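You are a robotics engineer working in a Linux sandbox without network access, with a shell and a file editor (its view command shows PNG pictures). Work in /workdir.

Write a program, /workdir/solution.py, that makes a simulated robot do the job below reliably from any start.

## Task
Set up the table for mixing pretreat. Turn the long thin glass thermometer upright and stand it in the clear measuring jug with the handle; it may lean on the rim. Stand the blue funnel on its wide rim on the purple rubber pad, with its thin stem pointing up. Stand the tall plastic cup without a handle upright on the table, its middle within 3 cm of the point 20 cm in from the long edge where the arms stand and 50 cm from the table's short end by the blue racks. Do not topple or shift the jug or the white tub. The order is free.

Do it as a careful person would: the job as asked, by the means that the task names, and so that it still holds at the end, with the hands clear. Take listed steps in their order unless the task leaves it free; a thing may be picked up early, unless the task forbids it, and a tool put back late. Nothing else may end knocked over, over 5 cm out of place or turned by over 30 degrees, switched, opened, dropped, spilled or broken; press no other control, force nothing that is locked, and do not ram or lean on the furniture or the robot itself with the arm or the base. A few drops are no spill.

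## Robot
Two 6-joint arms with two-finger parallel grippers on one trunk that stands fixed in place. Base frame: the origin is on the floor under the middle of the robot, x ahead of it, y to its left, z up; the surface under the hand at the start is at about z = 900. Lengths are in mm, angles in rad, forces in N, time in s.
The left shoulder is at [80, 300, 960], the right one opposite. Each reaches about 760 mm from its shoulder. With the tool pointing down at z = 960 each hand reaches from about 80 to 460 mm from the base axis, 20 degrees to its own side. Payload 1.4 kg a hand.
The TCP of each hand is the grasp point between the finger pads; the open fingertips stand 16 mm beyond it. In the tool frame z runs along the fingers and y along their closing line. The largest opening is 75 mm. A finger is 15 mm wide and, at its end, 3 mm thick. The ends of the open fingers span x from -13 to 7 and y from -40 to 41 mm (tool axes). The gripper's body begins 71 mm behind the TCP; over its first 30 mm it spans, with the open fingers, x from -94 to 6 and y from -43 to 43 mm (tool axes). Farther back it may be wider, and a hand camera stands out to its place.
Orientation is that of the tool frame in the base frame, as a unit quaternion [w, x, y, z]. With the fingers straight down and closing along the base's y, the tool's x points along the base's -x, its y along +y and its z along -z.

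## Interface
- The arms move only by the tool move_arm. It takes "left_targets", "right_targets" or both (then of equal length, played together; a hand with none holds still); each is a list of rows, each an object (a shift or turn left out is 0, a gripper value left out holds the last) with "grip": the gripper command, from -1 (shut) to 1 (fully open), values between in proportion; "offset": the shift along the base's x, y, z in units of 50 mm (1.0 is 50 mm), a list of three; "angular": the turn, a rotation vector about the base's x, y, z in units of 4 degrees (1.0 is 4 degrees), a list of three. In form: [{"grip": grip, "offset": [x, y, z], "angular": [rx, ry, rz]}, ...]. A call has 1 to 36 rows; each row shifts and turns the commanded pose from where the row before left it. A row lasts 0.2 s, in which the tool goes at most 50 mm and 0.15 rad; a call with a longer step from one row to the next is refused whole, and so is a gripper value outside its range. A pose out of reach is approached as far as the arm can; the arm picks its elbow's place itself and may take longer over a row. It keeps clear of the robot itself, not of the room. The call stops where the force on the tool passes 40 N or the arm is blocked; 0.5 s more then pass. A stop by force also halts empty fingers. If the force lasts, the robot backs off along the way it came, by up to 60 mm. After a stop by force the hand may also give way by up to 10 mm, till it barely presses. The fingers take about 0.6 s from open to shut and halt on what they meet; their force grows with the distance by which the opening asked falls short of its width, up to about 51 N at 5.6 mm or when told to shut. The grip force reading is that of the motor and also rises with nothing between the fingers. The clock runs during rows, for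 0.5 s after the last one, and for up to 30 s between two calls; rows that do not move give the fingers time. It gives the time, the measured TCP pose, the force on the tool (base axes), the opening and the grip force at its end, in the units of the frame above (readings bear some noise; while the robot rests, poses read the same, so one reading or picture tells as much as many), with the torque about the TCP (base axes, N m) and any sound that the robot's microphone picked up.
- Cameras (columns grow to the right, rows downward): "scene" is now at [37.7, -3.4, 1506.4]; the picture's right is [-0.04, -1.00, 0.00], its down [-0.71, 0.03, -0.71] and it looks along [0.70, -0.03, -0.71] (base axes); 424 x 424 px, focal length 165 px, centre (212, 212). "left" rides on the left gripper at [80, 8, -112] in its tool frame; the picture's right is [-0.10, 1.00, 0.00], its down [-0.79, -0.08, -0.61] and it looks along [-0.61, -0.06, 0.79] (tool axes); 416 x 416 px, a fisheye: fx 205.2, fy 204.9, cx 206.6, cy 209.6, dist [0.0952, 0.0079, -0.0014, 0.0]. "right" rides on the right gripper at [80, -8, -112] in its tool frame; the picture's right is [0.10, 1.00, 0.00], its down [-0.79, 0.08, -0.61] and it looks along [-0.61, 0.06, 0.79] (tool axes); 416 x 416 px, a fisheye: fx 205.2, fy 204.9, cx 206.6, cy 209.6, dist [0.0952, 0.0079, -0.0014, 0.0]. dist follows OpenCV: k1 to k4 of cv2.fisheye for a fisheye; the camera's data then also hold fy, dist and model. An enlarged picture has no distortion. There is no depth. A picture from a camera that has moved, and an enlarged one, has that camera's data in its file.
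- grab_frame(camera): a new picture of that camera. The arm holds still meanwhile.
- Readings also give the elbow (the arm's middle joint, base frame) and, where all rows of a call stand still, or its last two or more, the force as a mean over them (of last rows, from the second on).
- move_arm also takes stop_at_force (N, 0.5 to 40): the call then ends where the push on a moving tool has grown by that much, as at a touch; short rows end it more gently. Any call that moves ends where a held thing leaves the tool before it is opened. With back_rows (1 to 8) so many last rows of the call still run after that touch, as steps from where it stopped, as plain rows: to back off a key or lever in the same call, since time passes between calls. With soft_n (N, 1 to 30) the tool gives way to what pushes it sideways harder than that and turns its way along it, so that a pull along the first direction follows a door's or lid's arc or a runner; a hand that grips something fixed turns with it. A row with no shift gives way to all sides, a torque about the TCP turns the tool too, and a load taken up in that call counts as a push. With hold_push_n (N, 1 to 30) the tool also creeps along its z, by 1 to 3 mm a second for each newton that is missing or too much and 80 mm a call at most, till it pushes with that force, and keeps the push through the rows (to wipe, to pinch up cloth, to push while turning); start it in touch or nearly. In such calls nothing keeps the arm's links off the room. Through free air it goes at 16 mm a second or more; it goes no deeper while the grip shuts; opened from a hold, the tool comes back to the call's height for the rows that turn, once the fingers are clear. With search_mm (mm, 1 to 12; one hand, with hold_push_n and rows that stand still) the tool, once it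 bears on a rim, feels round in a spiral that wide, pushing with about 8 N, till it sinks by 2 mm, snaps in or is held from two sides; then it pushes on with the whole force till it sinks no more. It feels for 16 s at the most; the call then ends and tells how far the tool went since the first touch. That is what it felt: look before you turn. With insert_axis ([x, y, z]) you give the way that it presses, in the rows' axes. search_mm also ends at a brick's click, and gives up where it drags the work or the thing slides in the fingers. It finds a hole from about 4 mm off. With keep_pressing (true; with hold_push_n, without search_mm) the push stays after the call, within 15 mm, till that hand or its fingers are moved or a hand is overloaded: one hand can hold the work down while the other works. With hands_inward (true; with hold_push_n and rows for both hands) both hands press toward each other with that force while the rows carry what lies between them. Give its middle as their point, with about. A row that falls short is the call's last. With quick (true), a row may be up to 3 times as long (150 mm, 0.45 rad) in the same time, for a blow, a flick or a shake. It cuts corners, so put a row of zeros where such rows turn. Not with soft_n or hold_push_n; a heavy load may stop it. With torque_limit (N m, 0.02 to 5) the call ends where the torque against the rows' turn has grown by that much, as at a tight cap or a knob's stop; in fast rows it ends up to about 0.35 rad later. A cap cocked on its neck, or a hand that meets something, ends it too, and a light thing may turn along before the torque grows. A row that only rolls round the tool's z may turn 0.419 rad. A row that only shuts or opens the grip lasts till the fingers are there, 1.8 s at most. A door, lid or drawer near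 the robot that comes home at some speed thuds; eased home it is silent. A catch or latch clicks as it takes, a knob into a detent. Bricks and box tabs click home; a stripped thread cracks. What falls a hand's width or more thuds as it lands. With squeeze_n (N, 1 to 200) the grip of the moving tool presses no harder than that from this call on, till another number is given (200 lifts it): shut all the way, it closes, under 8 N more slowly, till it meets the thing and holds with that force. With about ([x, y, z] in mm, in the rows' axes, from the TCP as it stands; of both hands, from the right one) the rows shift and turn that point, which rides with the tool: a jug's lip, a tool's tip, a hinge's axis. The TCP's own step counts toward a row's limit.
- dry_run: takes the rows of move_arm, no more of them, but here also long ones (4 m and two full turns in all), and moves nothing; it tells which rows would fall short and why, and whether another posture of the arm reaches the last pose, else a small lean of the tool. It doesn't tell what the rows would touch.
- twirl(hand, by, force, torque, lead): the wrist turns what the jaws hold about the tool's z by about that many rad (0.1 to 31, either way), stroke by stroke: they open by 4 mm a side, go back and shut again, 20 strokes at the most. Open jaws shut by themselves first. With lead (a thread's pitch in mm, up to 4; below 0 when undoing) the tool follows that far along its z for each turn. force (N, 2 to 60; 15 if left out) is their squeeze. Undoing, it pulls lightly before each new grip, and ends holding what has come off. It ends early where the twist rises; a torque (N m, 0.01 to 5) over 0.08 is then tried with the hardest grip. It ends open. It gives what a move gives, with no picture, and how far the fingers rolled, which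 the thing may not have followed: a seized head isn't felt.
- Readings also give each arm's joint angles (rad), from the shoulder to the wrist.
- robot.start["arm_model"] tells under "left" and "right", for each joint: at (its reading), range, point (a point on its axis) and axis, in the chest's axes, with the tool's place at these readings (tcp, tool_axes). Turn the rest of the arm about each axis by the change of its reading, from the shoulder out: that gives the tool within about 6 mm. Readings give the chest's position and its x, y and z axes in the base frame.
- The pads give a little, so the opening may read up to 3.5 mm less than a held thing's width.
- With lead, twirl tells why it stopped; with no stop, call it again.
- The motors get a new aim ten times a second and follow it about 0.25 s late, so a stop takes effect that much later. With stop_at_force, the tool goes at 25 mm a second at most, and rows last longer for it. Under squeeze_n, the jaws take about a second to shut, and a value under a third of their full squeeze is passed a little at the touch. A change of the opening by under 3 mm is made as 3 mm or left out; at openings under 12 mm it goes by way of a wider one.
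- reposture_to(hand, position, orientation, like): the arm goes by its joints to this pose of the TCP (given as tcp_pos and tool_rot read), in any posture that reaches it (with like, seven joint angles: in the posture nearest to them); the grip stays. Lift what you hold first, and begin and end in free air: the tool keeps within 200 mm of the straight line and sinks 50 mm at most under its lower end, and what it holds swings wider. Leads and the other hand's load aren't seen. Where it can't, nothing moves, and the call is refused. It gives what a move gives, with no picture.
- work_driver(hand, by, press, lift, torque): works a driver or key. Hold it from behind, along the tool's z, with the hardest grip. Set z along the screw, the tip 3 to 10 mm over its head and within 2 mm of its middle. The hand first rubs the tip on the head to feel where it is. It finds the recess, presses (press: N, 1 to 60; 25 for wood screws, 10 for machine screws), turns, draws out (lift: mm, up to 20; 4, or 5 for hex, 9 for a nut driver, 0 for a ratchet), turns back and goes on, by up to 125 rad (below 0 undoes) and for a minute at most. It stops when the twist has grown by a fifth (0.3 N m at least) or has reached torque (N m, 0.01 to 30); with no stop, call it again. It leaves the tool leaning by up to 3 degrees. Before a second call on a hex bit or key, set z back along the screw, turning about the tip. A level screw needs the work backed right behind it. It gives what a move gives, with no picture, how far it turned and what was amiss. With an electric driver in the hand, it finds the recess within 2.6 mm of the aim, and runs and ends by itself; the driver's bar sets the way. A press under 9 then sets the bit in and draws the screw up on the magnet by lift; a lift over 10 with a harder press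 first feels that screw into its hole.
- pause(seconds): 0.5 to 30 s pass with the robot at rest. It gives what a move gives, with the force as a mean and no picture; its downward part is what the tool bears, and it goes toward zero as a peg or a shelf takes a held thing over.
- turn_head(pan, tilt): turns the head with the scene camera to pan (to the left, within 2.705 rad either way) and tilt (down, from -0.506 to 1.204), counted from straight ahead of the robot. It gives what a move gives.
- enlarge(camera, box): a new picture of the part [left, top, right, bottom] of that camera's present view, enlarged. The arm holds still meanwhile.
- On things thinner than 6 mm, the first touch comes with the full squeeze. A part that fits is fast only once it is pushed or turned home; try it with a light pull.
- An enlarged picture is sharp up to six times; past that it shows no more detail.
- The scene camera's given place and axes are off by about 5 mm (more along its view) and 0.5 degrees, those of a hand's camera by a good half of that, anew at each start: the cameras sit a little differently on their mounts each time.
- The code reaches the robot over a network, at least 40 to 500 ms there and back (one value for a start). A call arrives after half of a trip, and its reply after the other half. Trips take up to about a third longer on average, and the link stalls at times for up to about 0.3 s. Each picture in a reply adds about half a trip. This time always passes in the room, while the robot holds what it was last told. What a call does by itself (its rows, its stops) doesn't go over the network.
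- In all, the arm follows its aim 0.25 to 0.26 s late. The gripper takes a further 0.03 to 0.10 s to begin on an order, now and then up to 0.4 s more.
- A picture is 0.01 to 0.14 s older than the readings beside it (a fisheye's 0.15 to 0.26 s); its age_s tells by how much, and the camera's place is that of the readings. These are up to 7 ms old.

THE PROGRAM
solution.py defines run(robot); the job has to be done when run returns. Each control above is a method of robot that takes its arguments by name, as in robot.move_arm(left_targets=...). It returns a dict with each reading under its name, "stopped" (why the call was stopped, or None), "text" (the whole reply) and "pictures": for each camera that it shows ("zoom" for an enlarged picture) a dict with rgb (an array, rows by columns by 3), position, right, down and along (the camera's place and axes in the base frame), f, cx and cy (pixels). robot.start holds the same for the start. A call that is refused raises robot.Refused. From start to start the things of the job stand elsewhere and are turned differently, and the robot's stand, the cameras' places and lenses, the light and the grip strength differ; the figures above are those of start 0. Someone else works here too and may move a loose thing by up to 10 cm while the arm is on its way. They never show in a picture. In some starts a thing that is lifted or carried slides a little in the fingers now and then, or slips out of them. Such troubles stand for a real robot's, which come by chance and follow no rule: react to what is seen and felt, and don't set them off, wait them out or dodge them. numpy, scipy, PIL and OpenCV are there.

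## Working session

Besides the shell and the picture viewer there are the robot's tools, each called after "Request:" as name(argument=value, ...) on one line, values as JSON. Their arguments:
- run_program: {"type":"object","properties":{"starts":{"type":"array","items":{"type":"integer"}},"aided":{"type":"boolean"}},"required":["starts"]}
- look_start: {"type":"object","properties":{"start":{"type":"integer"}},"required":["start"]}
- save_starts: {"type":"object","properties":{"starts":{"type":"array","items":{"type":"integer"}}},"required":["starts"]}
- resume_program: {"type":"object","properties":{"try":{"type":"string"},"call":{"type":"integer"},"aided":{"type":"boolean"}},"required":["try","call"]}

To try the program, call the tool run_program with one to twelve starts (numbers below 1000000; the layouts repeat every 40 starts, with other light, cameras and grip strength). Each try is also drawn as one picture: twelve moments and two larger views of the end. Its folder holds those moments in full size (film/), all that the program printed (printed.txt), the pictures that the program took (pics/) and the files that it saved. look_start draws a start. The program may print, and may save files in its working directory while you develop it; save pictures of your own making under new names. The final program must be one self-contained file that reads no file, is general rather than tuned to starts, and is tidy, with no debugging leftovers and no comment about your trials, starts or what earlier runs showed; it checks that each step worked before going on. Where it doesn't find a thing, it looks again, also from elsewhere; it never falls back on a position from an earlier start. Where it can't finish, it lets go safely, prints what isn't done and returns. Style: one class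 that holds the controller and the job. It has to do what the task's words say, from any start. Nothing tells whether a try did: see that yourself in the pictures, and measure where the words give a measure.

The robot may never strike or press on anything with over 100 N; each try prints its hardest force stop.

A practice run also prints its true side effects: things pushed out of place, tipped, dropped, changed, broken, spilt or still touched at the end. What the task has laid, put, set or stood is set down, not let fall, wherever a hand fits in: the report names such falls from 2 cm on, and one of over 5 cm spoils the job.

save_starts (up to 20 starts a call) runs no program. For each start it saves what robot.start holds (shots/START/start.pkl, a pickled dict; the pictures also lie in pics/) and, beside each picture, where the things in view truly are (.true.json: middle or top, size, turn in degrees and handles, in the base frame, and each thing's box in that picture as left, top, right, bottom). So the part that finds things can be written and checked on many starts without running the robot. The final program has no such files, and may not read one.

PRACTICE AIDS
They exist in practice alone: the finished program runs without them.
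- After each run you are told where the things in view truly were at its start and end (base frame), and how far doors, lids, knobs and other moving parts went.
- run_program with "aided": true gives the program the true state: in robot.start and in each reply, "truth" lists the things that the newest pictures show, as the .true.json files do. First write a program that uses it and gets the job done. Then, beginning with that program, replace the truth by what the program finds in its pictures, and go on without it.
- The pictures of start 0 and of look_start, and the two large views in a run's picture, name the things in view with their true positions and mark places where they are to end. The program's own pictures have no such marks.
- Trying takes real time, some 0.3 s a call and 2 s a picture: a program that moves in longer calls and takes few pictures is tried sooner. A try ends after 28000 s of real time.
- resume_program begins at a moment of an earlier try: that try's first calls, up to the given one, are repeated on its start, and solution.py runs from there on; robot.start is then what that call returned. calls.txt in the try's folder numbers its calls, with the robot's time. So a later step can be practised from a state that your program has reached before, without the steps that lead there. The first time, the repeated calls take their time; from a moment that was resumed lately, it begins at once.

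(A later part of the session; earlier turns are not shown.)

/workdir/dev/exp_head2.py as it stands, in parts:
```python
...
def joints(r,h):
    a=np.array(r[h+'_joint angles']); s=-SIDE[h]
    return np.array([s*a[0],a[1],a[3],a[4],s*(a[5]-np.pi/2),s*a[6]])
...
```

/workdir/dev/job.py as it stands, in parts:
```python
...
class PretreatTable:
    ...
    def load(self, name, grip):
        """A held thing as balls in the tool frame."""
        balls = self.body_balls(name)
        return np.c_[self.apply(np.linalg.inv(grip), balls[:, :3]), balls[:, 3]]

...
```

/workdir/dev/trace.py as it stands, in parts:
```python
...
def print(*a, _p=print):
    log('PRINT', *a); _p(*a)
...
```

```bash
cd /workdir && cat src/h_job.py; cat dev/x_roll.py; cat dev/trace.py; cat dev/build.sh
```

```text
    # ------------------------------------------------------------------ the job

    def regrip_frame(self, transfer, place, in_jug=False):
        """The best frame for the transfer's grip at a place, as things stand now."""
        name, hand = transfer['name'], transfer['hand']
        frames = self.frames_in_jug(place[0]) if in_jug else self.frames_at(name, place)
        costs, frames = self.rate(name, hand, frames, transfer['grip'][None], self.obstacles(self.scene, name), in_jug)
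        if not np.isfinite(costs[0]):
            raise self.Trouble(f'the {hand} hand has no room for its grip')
        return frames[0]

    def locate(self, transfer, doubt):
        """Finds the thing with the hand's camera, and by it where the hand truly is."""
        name, hand = transfer['name'], transfer['hand']
        sight = self.sight_rod(hand, doubt) if name == 'rod' else self.sight_upright(hand, name, doubt)
        if sight is None:
            raise self.Trouble(f'the {hand} hand does not see the {name} where it was')
        self.play[hand], self.scene[name] = sight
        transfer['from'][:3, 3] = self.scene[name][0] if name == 'rod' else self.scene[name]

    def line_up(self, transfer):
        """Brings the open hand before the thing, guided by its camera; the pose in which to shut it."""
        name, hand, grip = transfer['name'], transfer['hand'], transfer['grip']
        self.open_to(hand, OPENING[name])
        waiting = self.approach(name, hand, transfer['from'] @ grip)
        lookouts = [self.drawn_back(hand, waiting, up, back) for up, back in ((35, 35), (30, 50), (25, 70), (10, 20), (0, 0))]
        self.travel(hand, self.joints_for(hand, next(pose for pose in lookouts if self.reachable(hand, pose))), OPENING[name], name)
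        for look in range(5):
            self.locate(transfer, 0.2 if look else 1.0)
            if not all(self.reachable(hand, pose) for pose in self.key_poses(name, hand, transfer['from'], grip, False)):
                transfer['from'] = self.regrip_frame(transfer, self.scene[name])
            waiting = self.approach(name, hand, transfer['from'] @ grip)
            if look and np.linalg.norm((self.true_pose(hand) - waiting)[:3, 3]) < 6:
                return transfer['from'] @ grip
            self.settle(hand, waiting, 3.0, 2)
        raise self.Trouble(f'the {hand} hand cannot line up with the {name}')

    def touch_table(self, hand, pose):
        """Lowers the tool over a pose till the fingertips bear lightly on the table; whether they do."""
        for depth in (6, 12, 18, 24):
            before = self.true_pose(hand)[2, 3]
            self.slide(hand, self.shift(-depth * UP) @ pose, 0.1)
            height = self.true_pose(hand)[2, 3]
            if height > pose[2, 3] - depth + 5 and before - height < 1.5:
                return True
        return False

    def straddle_rod(self, transfer, pose):
        """Sets the fingertips on the table on both sides of the thermometer, and notes where along it they are."""
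        hand = transfer['hand']
        self.settle(hand, self.shift(14 * UP) @ pose, 2.5, 2)
        if not self.touch_table(hand, pose):
            raise self.Trouble("the fingers don't find the table")
        height = self.true_pose(hand)[2, 3]
        slopes = (self.tool_pose(hand, self.true_joints(hand) + 0.001 * PLAY_MODES)[:, 2, 3] - height) / 0.001
        self.play[hand] = self.strayed(hand, slopes * (pose[2, 3] - height) / (slopes @ slopes))
        self.locate(transfer, 0.3)
        along, across, _ = (np.linalg.inv(transfer['from']) @ self.true_pose(hand) - transfer['grip'])[:3, 3]
        if abs(across) > OPENING['rod'] / 2 - ROD_RADIUS:
            raise self.Trouble('the thermometer is not between the fingers')
        transfer['seen grip'] = self.shift([along, 0, 0]) @ transfer['grip']

    def pick(self, transfer):
        """Takes the thing and lifts it a little."""
        name, hand = transfer['name'], transfer['hand']
        pose = self.line_up(transfer)
        transfer['near'] = True
        if name == 'rod':
            self.straddle_rod(transfer, pose)
        else:
            self.settle(hand, pose, 1.5)
            transfer['seen grip'] = np.linalg.inv(transfer['from']) @ self.true_pose(hand)
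        self.shut(hand, SQUEEZE[name])
        transfer['held'] = True
        self.settle(hand, self.drawn_back(hand, transfer['from'] @ transfer['grip'], CARRY_LIFT, 12), 5.0, 2)
        self.check_hold(transfer)

    def check_hold(self, transfer):
        """Makes sure that the thing is in the hand, and notes how it sits there."""
        name, hand = transfer['name'], transfer['hand']
        seen = None if name == 'rod' else self.sight_held(hand, name, transfer['seen grip'])
        if self.width(hand) < 3 and (seen is None or name != 'cup'):
            transfer['held'] = False
            raise self.Trouble(f'the {name} is not in the hand')
        if seen is not None:
            transfer['seen grip'] = seen

    def carry(self, transfer):
        """Takes the lifted thing to above its new place."""
        name, hand = transfer['name'], transfer['hand']
        in_jug = self.stands(name, transfer['place'])
        if not all(self.reachable(hand, pose) for pose in self.key_poses(name, hand, transfer['to'], transfer['grip'], in_jug)):
            transfer['to'] = self.regrip_frame(transfer, transfer['place'], in_jug)
        path = self.carry_path(transfer, self.scene)
        self.follow(hand, path, 0.6)
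        transfer['way back'] = path[::-1]
        self.check_hold(transfer)

    def resting_pose(self, transfer, frame):
        """The tool pose that rests the held thing on its place, as upright as the arm can hold it there."""
        name, hand, grip = transfer['name'], transfer['hand'], transfer['seen grip']
        radius = PROFILE[name][0][0] if name in PROFILE else 0.0
        for share in (1.0, 0.7, 0.4, 0.0):
            pose = self.between(frame @ transfer['grip'], frame @ grip, share)
            thing = pose @ np.linalg.inv(grip)
            pose = self.shift(frame[:3, 3] + radius * np.hypot(*thing[:2, 2]) * UP - thing[:3, 3]) @ pose
            q = self.joints_for(hand, self.shift(np.outer([-2, 10], UP)) @ pose)
            if self.clearance(hand, q, self.obstacles(self.scene, name), OPENING[name]).min() > 0:
                break
        return pose

    def set_down(self, transfer, frame):
        """Lowers the thing onto the table or the pad, and lets go."""
        hand, pose = transfer['hand'], self.resting_pose(transfer, frame)
        self.settle(hand, self.shift(10 * UP) @ pose, 3.0, 2)
        if transfer['name'] == 'rod':
            self.touch_table(hand, pose)
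        else:
            self.settle(hand, self.shift(-1.5 * UP) @ pose, 4.0, 1)
        self.let_go(transfer)

    def let_go(self, transfer):
        """Opens the hand and draws it off the thing."""
        name, hand = transfer['name'], transfer['hand']
        self.open_to(hand, OPENING[name])
        transfer['held'] = False
        pose = self.true_pose(hand)
        ways = [self.drawn_back(hand, self.approach(name, hand, pose), 0, back) for back in (0, 6, 12, 24)]
        self.settle(hand, next((way for way in ways if self.reachable(hand, way)), ways[0]), 6.0, 2)
        transfer['near'] = False

    def stand_in_jug(self, transfer):
        """Lowers the thermometer into the jug under the scene camera's eye, and lets it lean on the rim."""
        hand, frame = transfer['hand'], transfer['to'].copy()
        outward = ROD_OFF_MIDDLE * self.unit(frame[:3, 0] * [1, 1, 0])

        def pose_for(height, share):
            frame[:3, 3] = self.scene['jug'] + (5 + height) * UP + share * outward
            pose = frame @ transfer['seen grip']
            if not self.reachable(hand, pose):
                pose = self.true_pose(hand)
                pose = self.shift(frame[:3, 3] - (pose @ np.linalg.inv(transfer['seen grip']))[:3, 3]) @ pose
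            return pose

        self.sight_jug(hand)
        for look in range(5):
            transfer['seen grip'], marks = self.sight_held_rod(hand, transfer['seen grip'], False)
            pose = pose_for(OVER_JUG, 0.0)
            error = (self.true_pose(hand) @ np.linalg.inv(transfer['seen grip']) - frame)[:3]
            if marks and np.hypot(*error[:2, 3]) < 7 + 3 * look and np.linalg.norm(error[:, 0]) < 0.05 + 0.02 * look:
                break
            self.settle(hand, pose, 3.0, 2)
        else:
            raise self.Trouble('the thermometer does not come over the middle of the jug')
        transfer['way back'] = np.vstack([self.true_joints(hand), transfer['way back']])
        self.slide(hand, pose_for(40, 0.4))
        transfer['seen grip'], marks = self.sight_held_rod(hand, transfer['seen grip'], True)
        if self.width(hand) < 3:
            raise self.Trouble('the thermometer has left the hand')
        share = 1.0 if marks == 2 else 0.7
        self.settle(hand, pose_for(12, share), 3.0, 2)
        self.settle(hand, pose_for(-1, share), 3.0, 1)
        self.open_to(hand, 24)
        transfer['held'] = transfer['near'] = False
        self.open_to(hand, MAX_OPENING)
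        ways = [self.true_pose(hand) @ self.shift([0, 0, -back]) for back in (100, 85, 65, 45)]
        self.slide(hand, next((way for way in ways if self.reachable(hand, way)), ways[0]), 0.4)

    def put_back(self, transfer):
        """Returns a thing that is still in the hand to where it was taken."""
        hand = transfer['hand']
        if 'way back' in transfer:
            self.follow(hand, self.through([self.true_joints(hand), *transfer['way back']], 0.04), 0.6)
        self.set_down(transfer, transfer['from'])

    def go_home(self, hand):
        """Takes the empty hand up and out of the way."""
        path = self.free_path(hand, self.true_joints(hand), self.home(hand), self.obstacles(self.scene), self.width(hand))
        if path is None:
            q = self.true_joints(hand)
            back = self.joints_for(hand, self.drawn_back(hand, self.true_pose(hand), 50, 50))
            path = self.through([q, q if np.isnan(back[0]) else back, np.append(q[0], HOME[1:]), self.home(hand)], 0.04)
        self.follow(hand, path, 0.9)

    def recover(self, transfer):
        """After trouble: sets down what is still held, frees the fingers and takes the hand home."""
        name, hand = transfer['name'], transfer['hand']
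        if transfer.get('held') and (name == 'cup' or self.width(hand) > 3):
            steps = [lambda: self.put_back(transfer)]
        else:
            steps = []
        steps += [lambda: self.let_go(transfer) if transfer.get('near') else None, lambda: self.go_home(hand), lambda: self.fix_aim(hand)]
        for step in steps:
            try:
                step()
            except (self.Trouble, self.robot.Refused) as trouble:
                print(f'While backing out: {trouble}')

    def make(self, transfer):
        """Takes one thing to its new place; after trouble, that grip is trusted less."""
        name, hand = transfer['name'], transfer['hand']
        try:
            self.pick(transfer)
            self.carry(transfer)
            if self.stands(name, transfer['place']):
                self.stand_in_jug(transfer)
            else:
                self.set_down(transfer, transfer['to'])
            self.scene[name] = transfer['place']
            self.go_home(hand)
        except (self.Trouble, self.robot.Refused) as trouble:
            print(f'Moving the {name}: {trouble}')
            self.mistrust[name, hand][transfer['number']] += 1.5
            self.recover(transfer)
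        self.play[hand] = np.zeros(6)

    def run(self):
        self.wake()
        self.survey()
        left = dict.fromkeys(TASKS, MAX_TRANSFERS)
        while True:
            transfer = self.next_transfer(tuple(name for name in TASKS if left[name] and name in self.scene and not self.is_done(name)))
            if transfer is None:
                break
            left[transfer['name']] -= 1
            self.make(transfer)
            self.survey()
        undone = [text for name, text in TASKS.items() if not self.is_done(name)]
        print('Not done: ' + '; '.join(undone) if undone else 'The table is set.')


def run(robot):
    PretreatTable(robot).run()

def stroke_poses(s, hand, side, slant, overlap):
    foot = s.scene['cup']
    frame = s.shift(foot) @ s.turn(2, s.bearing(hand, foot) + side * slant)
    track = np.array([(-60, -16), (overlap, -10), (overlap, 1), (-0.5 * overlap - 3, 1.5 * overlap + 4), (-60 - 0.5 * overlap, 1.5 * overlap - 16)])
    tips = np.c_[track[:, 0], side * (track[:, 1] - 41), np.full(len(track), 66.0)]
    return frame @ s.shift(tips) @ s.facing(5) @ s.turn(2, side * np.pi / 2) @ s.shift([-7, 0, -16])
def job(s):
    s.wake(); s.survey(); hand='left'; side=1
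    def rep(x):
        s.hand_view(hand); c=np.array(s.robot.truth['plastic cup']['centre']); s.L(x,'D %.0f'%np.hypot(*(c-s.mount(hand))[:2]),s.tr('cup'))
    s.open_to(hand,0)
    for k in range(4):
        side=(1,1,-1,-1)[k]
        def plan():
            opts=[(o*(0.5+1.5*np.sin(a)),a,o) for a in np.radians(np.arange(-9,20,3.)) for o in range(4,46,2) if not np.isnan(s.joints_for(hand,stroke_poses(s,hand,side,a,o))).any()]
            g,a,o=max(opts); s.L('plan',side,g,np.degrees(a),o); return stroke_poses(s,hand,side,a,o)
        P=plan()
        s.travel(hand,s.joints_for(hand,s.drawn_back(hand,P[0],25,25)),0)
        for j in range(2):
            r=s.sight_upright(hand,'cup',0.2 if j else 1.0)
            if r is not None: s.play[hand],s.scene['cup']=r
            P=plan()
            s.settle(hand,P[j],3.0,2)
        rep('beside')
        s.slide(hand,P[2],0.1); rep('touch')
        s.slide(hand,P[3],0.12); s.L('err',(s.true_pose(hand)-P[3])[:3,3]); rep('stroke')
        s.slide(hand,P[4],0.3); rep('off')
        s.go_home(hand); s.survey()
_run=run
def run(robot): _run(robot,job)


import pickle, copy, time as _time
_STATES = []
np.set_printoptions(precision=1, suppress=True, linewidth=200)
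_LOG = []; _VIEWS = []
def log(*a): _LOG.append(' '.join(str(x) for x in a))
class Spy:
    def __init__(s, r): s._r = r; s.n = 0; s.truth = {}
    def __getattr__(s, k):
        v = getattr(s._r, k)
        if k in ('start', 'Refused'): return v
        def f(**kw):
            s.n += 1; o = v(**kw)
            if o.get('truth'): s.truth.update({t['name']: t for t in o['truth']})
            return o
        return f
NAMES = {'cup': 'plastic cup', 'funnel': 'funnel', 'rod': 'lab thermometer', 'jug': 'measuring jug', 'pad': 'rubber pad'}
_JOINTS = []
class Traced(PretreatTable):
    fits = []
    def command(s, h, poses, pace):
        q0 = s.read_joints(h); super().command(h, poses, pace); p = s.play[h]; s.play[h] = 0 * p; _JOINTS.append((s.robot.n, h, q0, s.joints_for(h, s.aim[h]), s.read_joints(h), s.reading[h + '_contact_force'], s.width(h))); s.play[h] = p
    def tr(s, n):
        t = s.robot.truth.get(NAMES[n]); return '' if t is None else 'TRUE %s y%s t%s z%s' % (t['centre'], t.get('yaw'), t.get('tilt'), t.get('foot_top_z'))
    def L(s, *a): log('#%d %.0fs' % (s.robot.n, s.reading['clock']), *a)
    def survey(s):
        super().survey(); s.L('SURVEY', {k: (v if isinstance(v, np.ndarray) else np.hstack([v[0], 100 * v[1]])).round().astype(int).tolist() for k, v in s.scene.items()}, [n for n in TASKS if s.is_done(n)])
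    def make(s, t):
        g = t['grip']; s.L('MAKE', t['name'], t['hand'], 'cost %.1f tilt %.0f' % (t['cost'], np.degrees(np.arcsin(-g[2, 2]))), g[:3, 3], 'to', np.hstack(t['place'])); super().make(t)
    def best_fit(s, view, outlines, starts, model, *a):
        x, m = super().best_fit(view, outlines, starts, model, *a); s.fit = x, m; s.fits.append((x, m))
        _VIEWS.append((s.robot.n, (view['rgb'] - 12).clip(0, 255).astype(np.uint8), view['hidden'], np.vstack([s.project(v, p) for v, p, _ in model(x, x)]))); return x, m
    def fit_marks(s, view, marks, spread, *a):
        x, lee, m = super().fit_marks(view, marks, spread, *a); s.fit = x, m; s.seen = m
        if view['dist'] is None: _VIEWS.append((s.robot.n, (view['rgb'] - 12).clip(0, 255).astype(np.uint8), view['hidden'], s.project(view, np.vstack([marks(x), marks(0 * x)]))))
        return x, lee, m
    def sight_upright(s, h, n, d):
        a = s.true_pose(h); r = super().sight_upright(h, n, d); x, m = s.fit
        s.L('  sight', np.degrees(s.strayed(h, x[:6])), x[6:], (np.array(m) * 100).round(), 'tcp moves', (s.tool_pose(h, s.read_joints(h) + s.strayed(h, x[:6])) - a)[:3, 3], s.tr(n)); return r
    def sight_rod(s, h, d):
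        a = s.true_pose(h); r = super().sight_rod(h, d); x, m = s.fit
        p = s.play[h] if r is None else r[0]; s.L('  sight', np.degrees(p), 'NONE' if r is None else (r[1][0] - s.scene['rod'][0])[:2], s.seen, (np.array(m) * 100).round(), 'tcp moves', (s.tool_pose(h, s.read_joints(h) + p) - a)[:3, 3], s.tr('rod')); return r
    def sight_held(s, h, n, g):
        s.fits = []; r = super().sight_held(h, n, g); f = s.true_pose(h) @ np.linalg.inv(g if r is None else r)
        s.L('  held', *[np.r_[x[:3], np.degrees(x[3:]), 100 * m[0]].round().astype(int) for x, m in s.fits], r is not None, 'foot', f[:3, 3], 'tilt %.0f' % np.degrees(np.arccos(f[2, 2])), 'w', s.width(h), s.tr(n)); return r
    def sight_jug(s, h):
        a = s.scene['jug']; super().sight_jug(h); s.L('  jug at', s.scene['jug'][:2], s.scene['jug'][:2] - a[:2], s.tr('jug'))
    def sight_held_rod(s, h, g, j):
        r = super().sight_held_rod(h, g, j); x, m = s.fit; f = s.true_pose(h) @ np.linalg.inv(r[0])
        s.L('  rod', x[:3], np.degrees(x[3:]), r[1], 'end-jug', f[:3, 3] - s.scene['jug'], 'way', f[:2, 0] * 100, 'mid', f[:3, 3] + 150 * f[:3, 0], s.tr('rod')[:27]); return r
    def settle(s, h, p, *a):
        n = s.robot.n; super().settle(h, p, *a); s.L('    settle', p[:3, 3], 'err', (s.true_pose(h) - p)[:3, 3], 'calls', s.robot.n - n, )
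    def touch_table(s, h, p):
        n = s.robot.n; r = super().touch_table(h, p); s.L('    touch', r, p[:3, 3], 'err', (s.true_pose(h) - p)[:3, 3], 'calls', s.robot.n - n); return r
    def shut(s, h, f):
        super().shut(h, f); s.L('  shut w', s.width(h), s.reading[h + '_gripper_force'])
    def hand_view(s, h):
        v = super().hand_view(h); _STATES.append((s.robot.n, h, dict(v, rgb=v['rgb'].astype(np.float16)), copy.deepcopy({k: getattr(s, k) for k in ('scene', 'play', 'corner', 'inward')}), {k: x for k, x in s.reading.items() if k != 'pictures'})); return v
    def recover(s, t):
        s.L('RECOVER', s.reading['stopped']); super().recover(t)
def print(*a, _p=print):
    log('PRINT', *a); _p(*a)
def run(robot, job=None):
    try: (job or Traced.run)(Traced(Spy(robot)))
    finally:
        open('log.txt', 'w').write('\n'.join(_LOG) + '\n'); pickle.dump(_VIEWS, open('views.pkl', 'wb')); pickle.dump(_JOINTS, open('joints.pkl', 'wb')); pickle.dump(_STATES, open('states.pkl', 'wb'))
cd /workdir; cat src/a_head.py src/b_optics.py src/c_find.py src/d_kin.py src/e_plan.py src/f_move.py src/g_look.py src/h_job.py > dev/job.py; cat dev/job.py "$@" > solution.py; python3 -m py_compile solution.py
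```

```bash
cd /workdir && cat dev/t13.py; cat dev/pl.sh; cat dev/lg.sh; cat dev/sub.py; ls dev; ls runs | tail -20; ls shots | head -50
```

```text
import sys,glob,pickle,time,json,collections,numpy as np
np.set_printoptions(precision=1,suppress=True,linewidth=200)
exec(''.join(open('src/'+f).read() for f in ('a_head.py','b_optics.py','c_find.py','d_kin.py','e_plan.py')))
def make(s):
    T={}
    for c in ('scene','left','right'):
        for t in json.load(open(f'shots/{s}/pics/000_{c}.true.json'))['things']: T.setdefault(t['name'],t)
    J=PretreatTable.__new__(PretreatTable); J.play={h:np.zeros(6) for h in SIDE}; J.inward=np.array([1.,0,0])
    far=T.get('white table far end'); J.corner=(np.array(far.get('top',far.get('centre')))+[-380,520,0]) if far else np.array([300,500,900.])
    way=lambda n:J.heading(np.radians(T[n]['yaw']))
    def c(n,back=0,z=900): p=np.array(T[n]['centre'])-back*way(n); p[2]=z; return p
    J.scene={'cup':c('plastic cup'),'funnel':c('funnel',10),'jug':c('measuring jug',15),'tub':c('white ink tub'),'pad':(c('rubber pad',0,912),way('rubber pad')),'rod':(c('lab thermometer',150,905),way('lab thermometer'))}
    J.grips={};J.grip_costs={}
    for n in ('cup','funnel','rod'):
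        J.grips[n],J.grip_costs[n]=map(np.array,zip(*getattr(J,n+'_grips')()))
    J.mistrust={(n,h):np.zeros(len(J.grips[n])) for n in J.grips for h in SIDE}
    return J
def sim(s):
    J=make(s); names=('cup','funnel','rod'); t0=time.time(); o=[]
    for k in range(7):
        if not names: break
        m=J.next_transfer(names)
        if m is None: o.append('STUCK '+','.join(names)); break
        n,h=m['name'],m['hand']; G=m['grip']; dest=J.destination(n,J.scene); final=dest is not None and np.allclose(np.hstack(dest),np.hstack(m['place'])); jug=final and n=='rod'
        A=J.key_poses(n,h,m['from'],G,False); B=J.key_poses(n,h,m['to'],G,jug); home=HOME*[SIDE[h],1,1,1,1,1]
        b=J.body_balls(n); load=np.c_[J.apply(np.linalg.inv(G),b[:,:3]),b[:,3]]; cyl=J.obstacles(J.scene,n)
        p1=J.free_path(h,home,J.joints_for(h,A[1]),J.obstacles(J.scene),OPENING[n])
        p2=J.free_path(h,J.joints_for(h,A[2]),J.joints_for(h,B[2]),cyl,10,load) if jug else J.level_path(h,A[2],B[2],cyl,load)
        J.scene[n]=m['place']; p3=J.free_path(h,J.joints_for(h,B[1]),home,J.obstacles(J.scene),OPENING[n])
        lift='X' if p2 is None else int(J.tool_pose(h,p2)[:,2,3].max()-A[0][2,3])
        o.append('%s%s:%s t%d c%.0f up%s%s'%(n[0],'' if final else '*',h[0],np.degrees(np.arcsin(-G[2,2])),m['cost'],lift,'' if p1 is not None and p3 is not None else ' NOPATH%d%d'%(p1 is None,p3 is None)))
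        if final: names=tuple(x for x in names if x!=n)
    print(s,' | '.join(o),'%.0fs'%(time.time()-t0),flush=True)
if __name__=='__main__':
    for s in (map(int,sys.argv[1:]) if len(sys.argv)>1 else range(40)): sim(s)
export OMP_NUM_THREADS=1 OPENBLAS_NUM_THREADS=1; (python3 dev/t13.py $(seq 0 2 39) > /tmp/a.txt 2>&1 &  python3 dev/t13.py $(seq 1 2 39) > /tmp/b.txt 2>&1; wait); cat /tmp/a.txt /tmp/b.txt | sort -n
# usage: lg.sh run from to
grep -v "  settle" /workdir/runs/$1/log.txt | sed "s/'//g; s/ \+/ /g; s/\[ /[/g; s/, /,/g; s/\.0\b//g; s/tcp moves/mv/" | sed -n "${2:-1},${3:-999}p" | cut -c1-175
def sub(p,a,b):
    p='/workdir/'+p; s=open(p).read(); assert s.count(a)==1,(p,a,s.count(a)); open(p,'w').write(s.replace(a,b))
def method(p,name,new):
    p='/workdir/'+p; s=open(p).read(); import re
    m=re.search(r'^(    @staticmethod\n)?    def %s\(.*?(?=^    def |^    @|^    # ---|^def |\Z)'%name,s,re.S|re.M); assert m,name
    open(p,'w').write(s[:m.start()]+(new.strip('\n')+'\n\n' if new else '')+s[m.end():])
all.py
base.py
build.sh
exp_head.py
exp_head2.py
fit.py
job.py
job_old.py
kin0.py
lg.sh
mont.py
pl.sh
reach.py
s1.py
s2.py
sub.py
t1.py
t10.py
t11.py
t12.py
t13.py
t2.py
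t20.py
t21.py
t22.py
t23.py
t24.py
t25.py
t3.py
t4.py
t5.py
t6.py
trace.py
views.py
vis.py
x_pinch.py
x_roll.py
015_start5
016_start1
016_start3
016_start4
016_start5
017_start10
017_start11
017_start12
017_start3
017_start6
017_start7
017_start8
017_start9
018_start2
018_start22
019_start2
019_start22
019_start37
020_start2
020_start22
0
1
10
11
12
13
14
15
16
17
18
19
2
20
21
22
23
24
25
26
27
28
29
3
30
31
32
33
34
35
36
37
38
39
4
5
6
7
8
9
```

```bash
cd /workdir && sh dev/lg.sh 020_start2; cat dev/t24.py; cat dev/t25.py
```

```text
#11 18s SURVEY {pad: [537,86,912,-24,97,0],rod: [815,-255,905,-100,4,0],funnel: [681,-108,900],cup: [814,188,900],jug: [442,-493,900],tub: [902,-119,900]} []
#12 22s plan 1 10.982633763152634 -6.000000000000001 32
#14 29s sight [0. 0.2 0.2 0.3 -0.6 5.6] [-0. 1.3] [54.6 8.7 57.5] mv [-0.1 1.8 -0.1] TRUE [815,185,970] y56 t0 z[900,1040]
#14 29s plan 1 10.982633763152634 -6.000000000000001 32
#18 33s sight [-0. 0.2 0.2 0.4 -0.5 5.7] [-0.3 0.7] [63.6 0. 50.6] mv [-0.2 -0.4 -1.4] TRUE [815,185,970] y56 t0 z[900,1040]
#18 33s plan 1 10.982633763152634 -6.000000000000001 32
#21 38s beside D 764 TRUE [815,185,970] y56 t0 z[900,1040]
#23 40s touch D 764 TRUE [815,185,970] y56 t0 z[900,1040]
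#24 45s err [0.8 -2.4 -8.3]
#25 45s stroke D 755 TRUE [812,232,970] y28 t0 z[900,1040]
#27 47s off D 755 TRUE [812,232,970] y28 t0 z[900,1040]
#31 54s SURVEY {pad: [537,86,912,-24,97,0],jug: [442,-493,900],tub: [902,-119,900],rod: [815,-255,905,-100,4,0],funnel: [681,-108,900],cup: [811,235,900]} []
#31 54s plan 1 14.330866231609866 -3.0000000000000004 34
#33 62s sight [-0. 0.2 0.3 0. -0.4 5.6] [0.9 -0.9] [63.5 97.9 61. ] mv [-0.1 -0.8 1.2] TRUE [812,232,970] y28 t0 z[900,1040]
#33 62s plan 1 14.330866231609866 -3.0000000000000004 34
#35 65s sight [-0.1 0.2 0.3 0. -0.1 5.6] [0.2 1. ] [68.8 88.9 49.1] mv [-0.1 -1.8 -0.2] TRUE [812,232,970] y28 t0 z[900,1040]
#35 65s plan 1 13.487874100338697 -3.0000000000000004 32
#38 69s beside D 755 TRUE [812,232,970] y28 t0 z[900,1040]
#40 72s touch D 755 TRUE [812,232,970] y28 t0 z[900,1040]
#41 76s err [0.3 -3.5 -8.2]
#42 76s stroke D 743 TRUE [803,279,970] y0 t0 z[900,1040]
#44 78s off D 743 TRUE [803,279,970] y0 t0 z[900,1040]
#48 85s SURVEY {pad: [537,86,912,-24,97,0],jug: [442,-493,900],tub: [902,-119,900],rod: [815,-255,905,-100,4,0],funnel: [681,-108,900],cup: [801,283,900]} []
#48 85s plan -1 20 0 40
#50 93s sight [-0.3 0.5 0.5 2.8 -0.6 4.8] [-5.3 -0.2] [48.7 18.6 23.9] mv [-1.1 -0.4 -14.9] TRUE [803,279,970] y0 t0 z[900,1040]
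#50 93s plan -1 22 0 44
#53 96s sight [-0.2 0.6 0.5 3.1 -0.9 5.7] [-2.4 -0.7] [39.2 25.8 1.8] mv [-0.1 0.9 -3.5] TRUE [803,279,970] y0 t0 z[900,1040]
#53 96s plan -1 23.140157374576628 3.0000000000000004 40
#56 101s beside D 743 TRUE [803,279,970] y0 t0 z[900,1040]
#58 103s touch D 743 TRUE [803,279,970] y0 t0 z[900,1041]
#59 108s err [-0.5 0.2 -7.5]
#60 108s stroke D 726 TRUE [781,219,970] y33 t0 z[900,1040]
#62 110s off D 726 TRUE [781,219,970] y33 t0 z[900,1040]
#66 116s SURVEY {pad: [537,86,912,-24,97,0],jug: [442,-493,900],tub: [902,-119,900],rod: [816,-255,905,-100,4,0],funnel: [681,-108,900],cup: [779,222,900]} []
#66 116s plan -1 28.89887857566513 6.000000000000001 44
#68 125s sight [-0. 0.2 0.1 0.2 0. 5.6] [1.6 -0.8] [61.5 98.3 38.8] mv [0.3 0.1 18.3] TRUE [781,219,970] y33 t0 z[900,1040]
#68 125s plan -1 27.585293185862167 6.000000000000001 42
#70 127s sight [-0. 0.2 0.1 0.3 0.1 5.7] [-0.2 0.5] [65.9 95.9 38.8] mv [-0. 0.3 0.3] TRUE [781,219,970] y33 t0 z[900,1040]
#70 127s plan -1 27.585293185862167 6.000000000000001 42
#73 132s beside D 726 TRUE [781,219,970] y33 t0 z[900,1040]
#75 134s touch D 726 TRUE [781,219,970] y33 t0 z[900,1040]
#76 139s err [-0.4 2.8 -8.1]
#77 139s stroke D 701 TRUE [747,163,970] y72 t0 z[900,1040]
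#79 141s off D 700 TRUE [746,163,970] y72 t0 z[900,1040]
#83 148s SURVEY {pad: [537,86,912,-24,97,0],jug: [442,-493,900],tub: [902,-120,900],rod: [815,-255,905,-100,4,0],funnel: [681,-108,900],cup: [745,165,900]} []
# replay the sightings of runs with the current code, chaining play and place within a transfer
import sys,re,pickle,json,time,numpy as np
np.set_printoptions(precision=1,suppress=True,linewidth=200)
exec(open('dev/job.py').read())
class T(PretreatTable):
    def hand_view(s,h): return s.v
    def best_fit(s,*a): s.fit=super().best_fit(*a); return s.fit
for run in sys.argv[1:]:
    S={n:r for n,*r in pickle.load(open(f'runs/{run}/states.pkl','rb'))}; name='cup'; first=True; k=0
    for l in open(f'runs/{run}/log.txt'):
        m=re.search(r'MAKE (\w+)',l)
        if m: name=m.group(1)
        if 'SURVEY' in l: k=0
        m=re.match(r'#(\d+) \S+ +sight (.*)TRUE (\[.*?\]) y(\S+)',l)
        if not m or k>1: continue
        h,v,st,rd=S[int(m.group(1))]
        if k==0: J=T.__new__(T); J.__dict__.update(st); J.play={a:np.zeros(6) for a in SIDE}
        J.reading=rd; J.v=dict(v,rgb=v['rgb'].astype(np.float32)); t=time.time(); d=0.2 if k else 1.0
        r=J.sight_rod(h,d) if name=='rod' else J.sight_upright(h,name,d)
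        c=np.array(json.loads(m.group(3))); w=J.heading(np.radians(float(m.group(4))))
        if r: J.play[h],J.scene[name]=r
        e=(J.scene[name][0]+150*J.scene[name][1] if name=='rod' else J.scene[name]+(10*w if name=='funnel' else 0))-c
        old=re.findall(r'\[([^\]]*)\] tcp',m.group(2))[0].split()[0]
        print(run[9:],m.group(1),name[0],h[0],np.degrees(J.play[h]),'err',e[:2],(100*np.array(J.fit[1])).round().astype(int),'old',old,'' if r else 'NONE','%.1fs'%(time.time()-t),flush=True); k+=1
import sys,re,pickle,json,time,numpy as np
from PIL import Image
np.set_printoptions(precision=1,suppress=True,linewidth=200)
exec(open('dev/job.py').read())
class T(PretreatTable):
    def hand_view(s,h): return s.v
    def best_fit(s,view,o,st,model,*a):
        s.fit=x,m=super().best_fit(view,o,st,model,*a); s.px=np.vstack([s.project(v,p) for v,p,_ in model(x,x)]); return s.fit
    def fit_marks(s,*a): r=super().fit_marks(*a); s.seen=r[2]; return r
tiles=[]
for arg in sys.argv[1:]:
    run,n=arg.split(':'); h,v,st,rd={n:r for n,*r in pickle.load(open(f'runs/{run}/states.pkl','rb'))}[int(n)]
    J=T.__new__(T); J.__dict__.update(st); J.reading=rd; J.v=dict(v,rgb=v['rgb'].astype(np.float32)); J.sight_rod(h,1.0); print(arg,J.fit,J.seen)
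    im=cv2.resize((J.v['rgb']-12).clip(0,255).astype(np.uint8),None,fx=2,fy=2,interpolation=cv2.INTER_CUBIC)
    for p in J.px[::3]: cv2.circle(im,tuple(int(2*a) for a in p),1,(255,0,0),-1)
    tiles.append(im)
Image.fromarray(np.hstack(tiles)).save('m.png')
```

```bash
cd /workdir && cat runs/020_start22/log.txt | cut -c1-200; python3 - <<'E'
import pickle,numpy as np
np.set_printoptions(precision=3,suppress=True,linewidth=200)
for r in ('020_start22','020_start2'):
    for n,h,q0,aim,q1,f,w in pickle.load(open(f'runs/{r}/joints.pkl','rb')):
        if q1[2]<0.6: print(r[9:],n,'aim',aim[1:5],'got-aim',(q1-aim)[1:5],np.round(f))
E
grep -h "MAKE cup" runs/01[4-7]*/log.txt | cut -c1-110; grep -h "MAKE funnel" runs/01[4-7]*/log.txt | cut -c1-110
```

```text
#13 23s SURVEY {'pad': [475, 207, 912, -56, 83, 0], 'rod': [548, 67, 905, -47, -88, 0], 'funnel': [799, -141, 900], 'cup': [825, 170, 900], 'jug': [558, -419, 900], 'tub': [977, 41, 900]} []
#14 28s plan 1 6.177731491773357 -6.000000000000001 18
#16 35s   sight [-0.1 -0.1 -0.3 -1.6  0.2 -0.4] [0.8 1.1] [36.3  0.  34.1] tcp moves [ 0.8 -1.8  9.8] TRUE [827.0, 170.0, 970.0] y42.0 t0 z[900.0, 1040.0]
#16 35s plan 1 5.837662653672381 -9.0 22
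#18 39s     settle [733.7 134.2 967.4] err [0.3 0.2 1.7] calls 2
#19 39s   sight [-0.1 -0.3 -0.4 -1.9  0.2  1.7] [2.3 0. ] [28.8  0.  42.8] tcp moves [ 0.4 -0.4  6.1] TRUE [827.0, 170.0, 970.0] y42.0 t0 z[900.0, 1040.0]
#19 39s plan 1 5.837662653672381 -9.0 22
#22 46s     settle [813.3 113.8 967.4] err [ -2.    1.1 -11. ] calls 3
#23 46s beside D 778 TRUE [827.0, 170.0, 970.0] y42.0 t0 z[900.0, 1040.0]
#25 48s touch D 778 TRUE [827.0, 171.0, 970.0] y41.0 t0 z[900.0, 1040.0]
#26 52s err [ -2.6 -12.7  22.7]
#27 52s stroke D 778 TRUE [827.0, 171.0, 970.0] y41.0 t0 z[900.0, 1040.0]
#29 55s off D 778 TRUE [827.0, 171.0, 970.0] y42.0 t0 z[900.0, 1040.0]
#33 63s SURVEY {'pad': [475, 207, 912, -56, 83, 0], 'jug': [558, -419, 900], 'tub': [977, 41, 900], 'rod': [548, 67, 905, -47, -88, 0], 'funnel': [799, -141, 900], 'cup': [825, 170, 900]} []
#33 63s plan 1 6.177731491773357 -6.000000000000001 18
#35 73s   sight [ 0.2 -0.2 -0.6 -1.4 -0.3 -4.8] [-6.4 -1.4] [26.7  0.   9.1] tcp moves [1.2 4.3 0.1] TRUE [827.0, 171.0, 970.0] y42.0 t0 z[900.0, 1040.0]
#35 73s plan 1 6.177731491773357 -6.000000000000001 18
#36 76s     settle [734.8 129.  967.4] err [-0.5 -1.1  1.9] calls 1
#37 76s   sight [-0.1 -0.3 -0.4 -2.3  0.1  0.6] [ 0.4 -0.3] [22.5  0.  16. ] tcp moves [0.6 0.2 6.9] TRUE [827.0, 171.0, 970.0] y42.0 t0 z[900.0, 1040.0]
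#37 76s plan 1 6.177731491773357 -6.000000000000001 18
#40 82s     settle [811.5 113.8 967.4] err [-1.1  1.1 35.6] calls 3
#41 82s beside D 778 TRUE [827.0, 171.0, 970.0] y42.0 t0 z[900.0, 1040.0]
#43 87s touch D 778 TRUE [827.0, 171.0, 970.0] y42.0 t0 z[900.0, 1040.0]
#44 91s err [ -2.6 -12.   25.2]
#45 91s stroke D 778 TRUE [827.0, 171.0, 970.0] y42.0 t0 z[900.0, 1040.0]
#47 94s off D 779 TRUE [828.0, 170.0, 970.0] y43.0 t0 z[900.0, 1040.0]
#51 102s SURVEY {'pad': [475, 207, 912, -56, 83, 0], 'jug': [558, -419, 900], 'tub': [977, 41, 900], 'rod': [548, 67, 905, -47, -88, 0], 'funnel': [799, -141, 900], 'cup': [827, 169, 900]} []
#51 102s plan -1 5.491316881576317 -6.000000000000001 16
#53 111s   sight [ 0.2  0.1 -0.2 -1.6 -1.1  2.6] [-2.2  2.2] [33.7 63.   2.1] tcp moves [ 1.1  6.9 -5.7] TRUE [828.0, 170.0, 970.0] y43.0 t0 z[900.0, 1040.0]
#53 111s plan -1 6.368359258551688 -9.0 24
#54 114s     settle [749.2 236.2 967.4] err [-0.8  1.6  1. ] calls 1
#55 114s   sight [ 0.2  0.3 -0.  -0.6 -1.4  2.2] [-2.6 -1. ] [27.3 27.6 14.6] tcp moves [-0.5  1.6 -7.3] TRUE [828.0, 170.0, 970.0] y43.0 t0 z[900.0, 1040.0]
#55 114s plan -1 6.368359258551688 -9.0 24
22 20 aim [ 1.462  0.37  -0.132  0.027] got-aim [-0.013  0.033  0.001  0.002] [-1.  1.  1.]
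22 21 aim [ 1.466  0.343 -0.142  0.026] got-aim [-0.014  0.013 -0.013  0.002] [ 7. -3. -1.]
22 22 aim [ 1.468  0.382 -0.124  0.026] got-aim [-0.046  0.082 -0.047  0.004] [-14.   5.   2.]
22 24 aim [ 1.476  0.34  -0.116  0.047] got-aim [ 0.006 -0.01   0.008 -0.003] [-2.  1.  1.]
22 38 aim [ 1.479  0.335 -0.114 -0.037] got-aim [ 0.029 -0.023  0.027 -0.001] [ 5. -3. -4.]
22 39 aim [ 1.441  0.365 -0.146 -0.037] got-aim [ 0.043 -0.072  0.029 -0.001] [ 3. -1. -3.]
22 40 aim [ 1.428  0.413 -0.148 -0.037] got-aim [-0.018 -0.029 -0.016 -0.001] [ 4. -2.  2.]
22 42 aim [ 1.469  0.355 -0.124 -0.019] got-aim [ 0.016  0.001  0.    -0.009] [-6.  2. -0.]
22 56 aim [ 1.467  0.349 -0.123 -0.013] got-aim [ 0.018 -0.035  0.03   0.006] [-1.  0.  2.]
2 19 aim [ 1.463  0.345 -0.158 -0.026] got-aim [ 0.008 -0.04   0.017 -0.005] [-4.  2.  2.]
2 20 aim [ 1.448  0.392 -0.18  -0.022] got-aim [ 0.023 -0.078  0.039 -0.007] [-3.  1.  2.]
2 22 aim [ 1.438  0.376 -0.178 -0.008] got-aim [ 0.03  -0.025  0.023 -0.011] [-7.  0. -0.]
2 36 aim [ 1.432  0.409 -0.184 -0.1  ] got-aim [-0.032  0.045 -0.025  0.001] [-14.   3.   2.]
2 37 aim [ 1.456  0.37  -0.164 -0.102] got-aim [-0.02   0.017 -0.011  0.001] [-7.  1.  1.]
2 39 aim [ 1.397  0.461 -0.215 -0.082] got-aim [ 0.029 -0.03   0.021 -0.003] [ 8. -1. -1.]
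2 54 aim [ 1.441  0.372 -0.219  0.248] got-aim [-0.04   0.054 -0.025 -0.005] [-12.  -2.   2.]
2 55 aim [ 1.473  0.325 -0.2    0.253] got-aim [-0.042  0.055 -0.029  0.   ] [6. 1. 0.]
2 57 aim [ 1.378  0.481 -0.28   0.229] got-aim [ 0.004  0.022 -0.006  0.009] [10.  2. -2.]
2 71 aim [ 1.448  0.382 -0.169  0.293] got-aim [-0.029  0.039 -0.025  0.006] [-9. -1.  2.]
2 72 aim [ 1.469  0.348 -0.15   0.288] got-aim [-0.034  0.053 -0.04   0.004] [2. 0. 0.]
2 74 aim [ 1.375  0.511 -0.24   0.276] got-aim [ 0.011  0.013 -0.008  0.002] [-2.  0. -0.]
#9 14s MAKE cup left cost 0.2 tilt 32 [ -1.8  47.  137. ] to [501.9  -2.4 900. ]
#11 17s MAKE cup left cost 0.8 tilt 26 [ -0.1 -47.1 138.2] to [592.6 -98.2 900. ]
#34 65s MAKE cup right cost 10.3 tilt 12 [  0.   47.6 143.3] to [ 559.8 -251.   900. ]
#59 114s MAKE cup right cost 10.5 tilt 12 [  0.  -47.6 143.3] to [ 559.8 -251.   900. ]
#11 18s MAKE cup left cost 1.0 tilt 26 [ -0.1 -47.1 138.2] to [592.7 -97.8 900. ]
#36 65s MAKE cup left cost 0.5 tilt 32 [ -1.8 -47.  137. ] to [498.5  -1.6 900. ]
#34 68s MAKE cup left cost 0.2 tilt 40 [ -4.4  47.1 138.3] to [523.6 -16.1 900. ]
#59 114s MAKE cup right cost 0.1 tilt 40 [ -4.4  47.1 138.3] to [ 559.8 -251.2  900. ]
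#40 88s MAKE cup left cost 2.0 tilt 26 [ -0.1 -47.1 138.2] to [650.1 -50.  900. ]
#51 102s MAKE cup left cost 0.1 tilt 40 [ -4.4 -47.1 138.3] to [501.8  -3.  900. ]
#106 183s MAKE cup left cost 0.1 tilt 50 [ -4.7 -47.3 139.4] to [496.7 -10.1 900. ]
#119 201s MAKE cup left cost 0.1 tilt 40 [ -4.4 -47.1 138.3] to [496.7 -10.1 900. ]
#61 118s MAKE cup left cost 0.1 tilt 40 [ -4.4 -47.1 138.3] to [502.3  96.7 900. ]
#163 289s MAKE cup left cost 1.1 tilt 26 [ -0.1  47.1 138.2] to [639.3 -44.  900. ]
#35 64s MAKE cup left cost 0.1 tilt 50 [ -4.7 -47.3 139.4] to [553.2  48.9 900. ]
#45 82s MAKE cup left cost 0.2 tilt 32 [ -1.8  47.  137. ] to [553.2  48.9 900. ]
#68 111s MAKE cup left cost 0.2 tilt 32 [ -1.8  47.  137. ] to [495.9   1.9 900. ]
#110 219s MAKE cup left cost 1.1 tilt 26 [ -0.1  47.1 138.2] to [ 551.1 -148.4  900. ]
#32 62s MAKE funnel left cost 1.3 tilt 22 [ -1.9   0.  106.7] to [499.9 299.8 912. ]
#36 62s MAKE funnel left cost 1.5 tilt 8 [ -2.    0.  108.3] to [482.8 288.9 912. ]
#71 126s MAKE funnel left cost 1.7 tilt 4 [ -2.    0.  112.1] to [482.8 289.3 912. ]
#9 14s MAKE funnel left cost 0.7 tilt 32 [ -1.7   0.  107.1] to [425.7 327.9 912. ]
#9 13s MAKE funnel left cost 1.0 tilt 22 [ -1.9   0.  106.7] to [547.1 224.5 912. ]
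#11 19s MAKE funnel left cost 0.7 tilt 32 [ -1.7   0.  107.1] to [469.  149.7 912. ]
#34 63s MAKE funnel left cost 1.5 tilt 8 [ -2.    0.  108.3] to [482.9 289.2 912. ]
#9 14s MAKE funnel left cost 0.7 tilt 32 [ -1.7   0.  107.1] to [425.5 327.9 912. ]
#64 110s MAKE funnel left cost 1.0 tilt 22 [ -1.9   0.  106.7] to [547.2 224.5 912. ]
#11 18s MAKE funnel left cost 0.7 tilt 32 [ -1.7   0.  107.1] to [468.9 149.8 912. ]
#11 19s MAKE funnel left cost 0.9 tilt 32 [ -1.7   0.  107.1] to [539.8 270.2 912. ]
#19 41s MAKE funnel left cost 0.9 tilt 22 [ -1.9   0.  106.7] to [539.4 269.8 912. ]
#9 14s MAKE funnel left cost 0.7 tilt 32 [ -1.7   0.  107.1] to [397.5 257.1 912. ]
#9 13s MAKE funnel right cost 0.9 tilt 22 [ -1.9   0.  106.7] to [376.4 113.6 912. ]
#9 14s MAKE funnel left cost 0.7 tilt 32 [ -1.7   0.  107.1] to [425.2 326.7 912. ]
#22 48s MAKE funnel right cost 1.4 tilt 8 [ -2.    0.  108.3] to [512.1 262.4 912. ]
#11 17s MAKE funnel left cost 1.2 tilt 14 [ -1.9   0.  106.5] to [455.9 294.  912. ]
#9 13s MAKE funnel left cost 0.7 tilt 32 [ -1.7   0.  107.1] to [462.8 299.9 912. ]
#11 18s MAKE funnel left cost 0.7 tilt 32 [ -1.7   0.  107.1] to [501.4 227.9 912. ]
```

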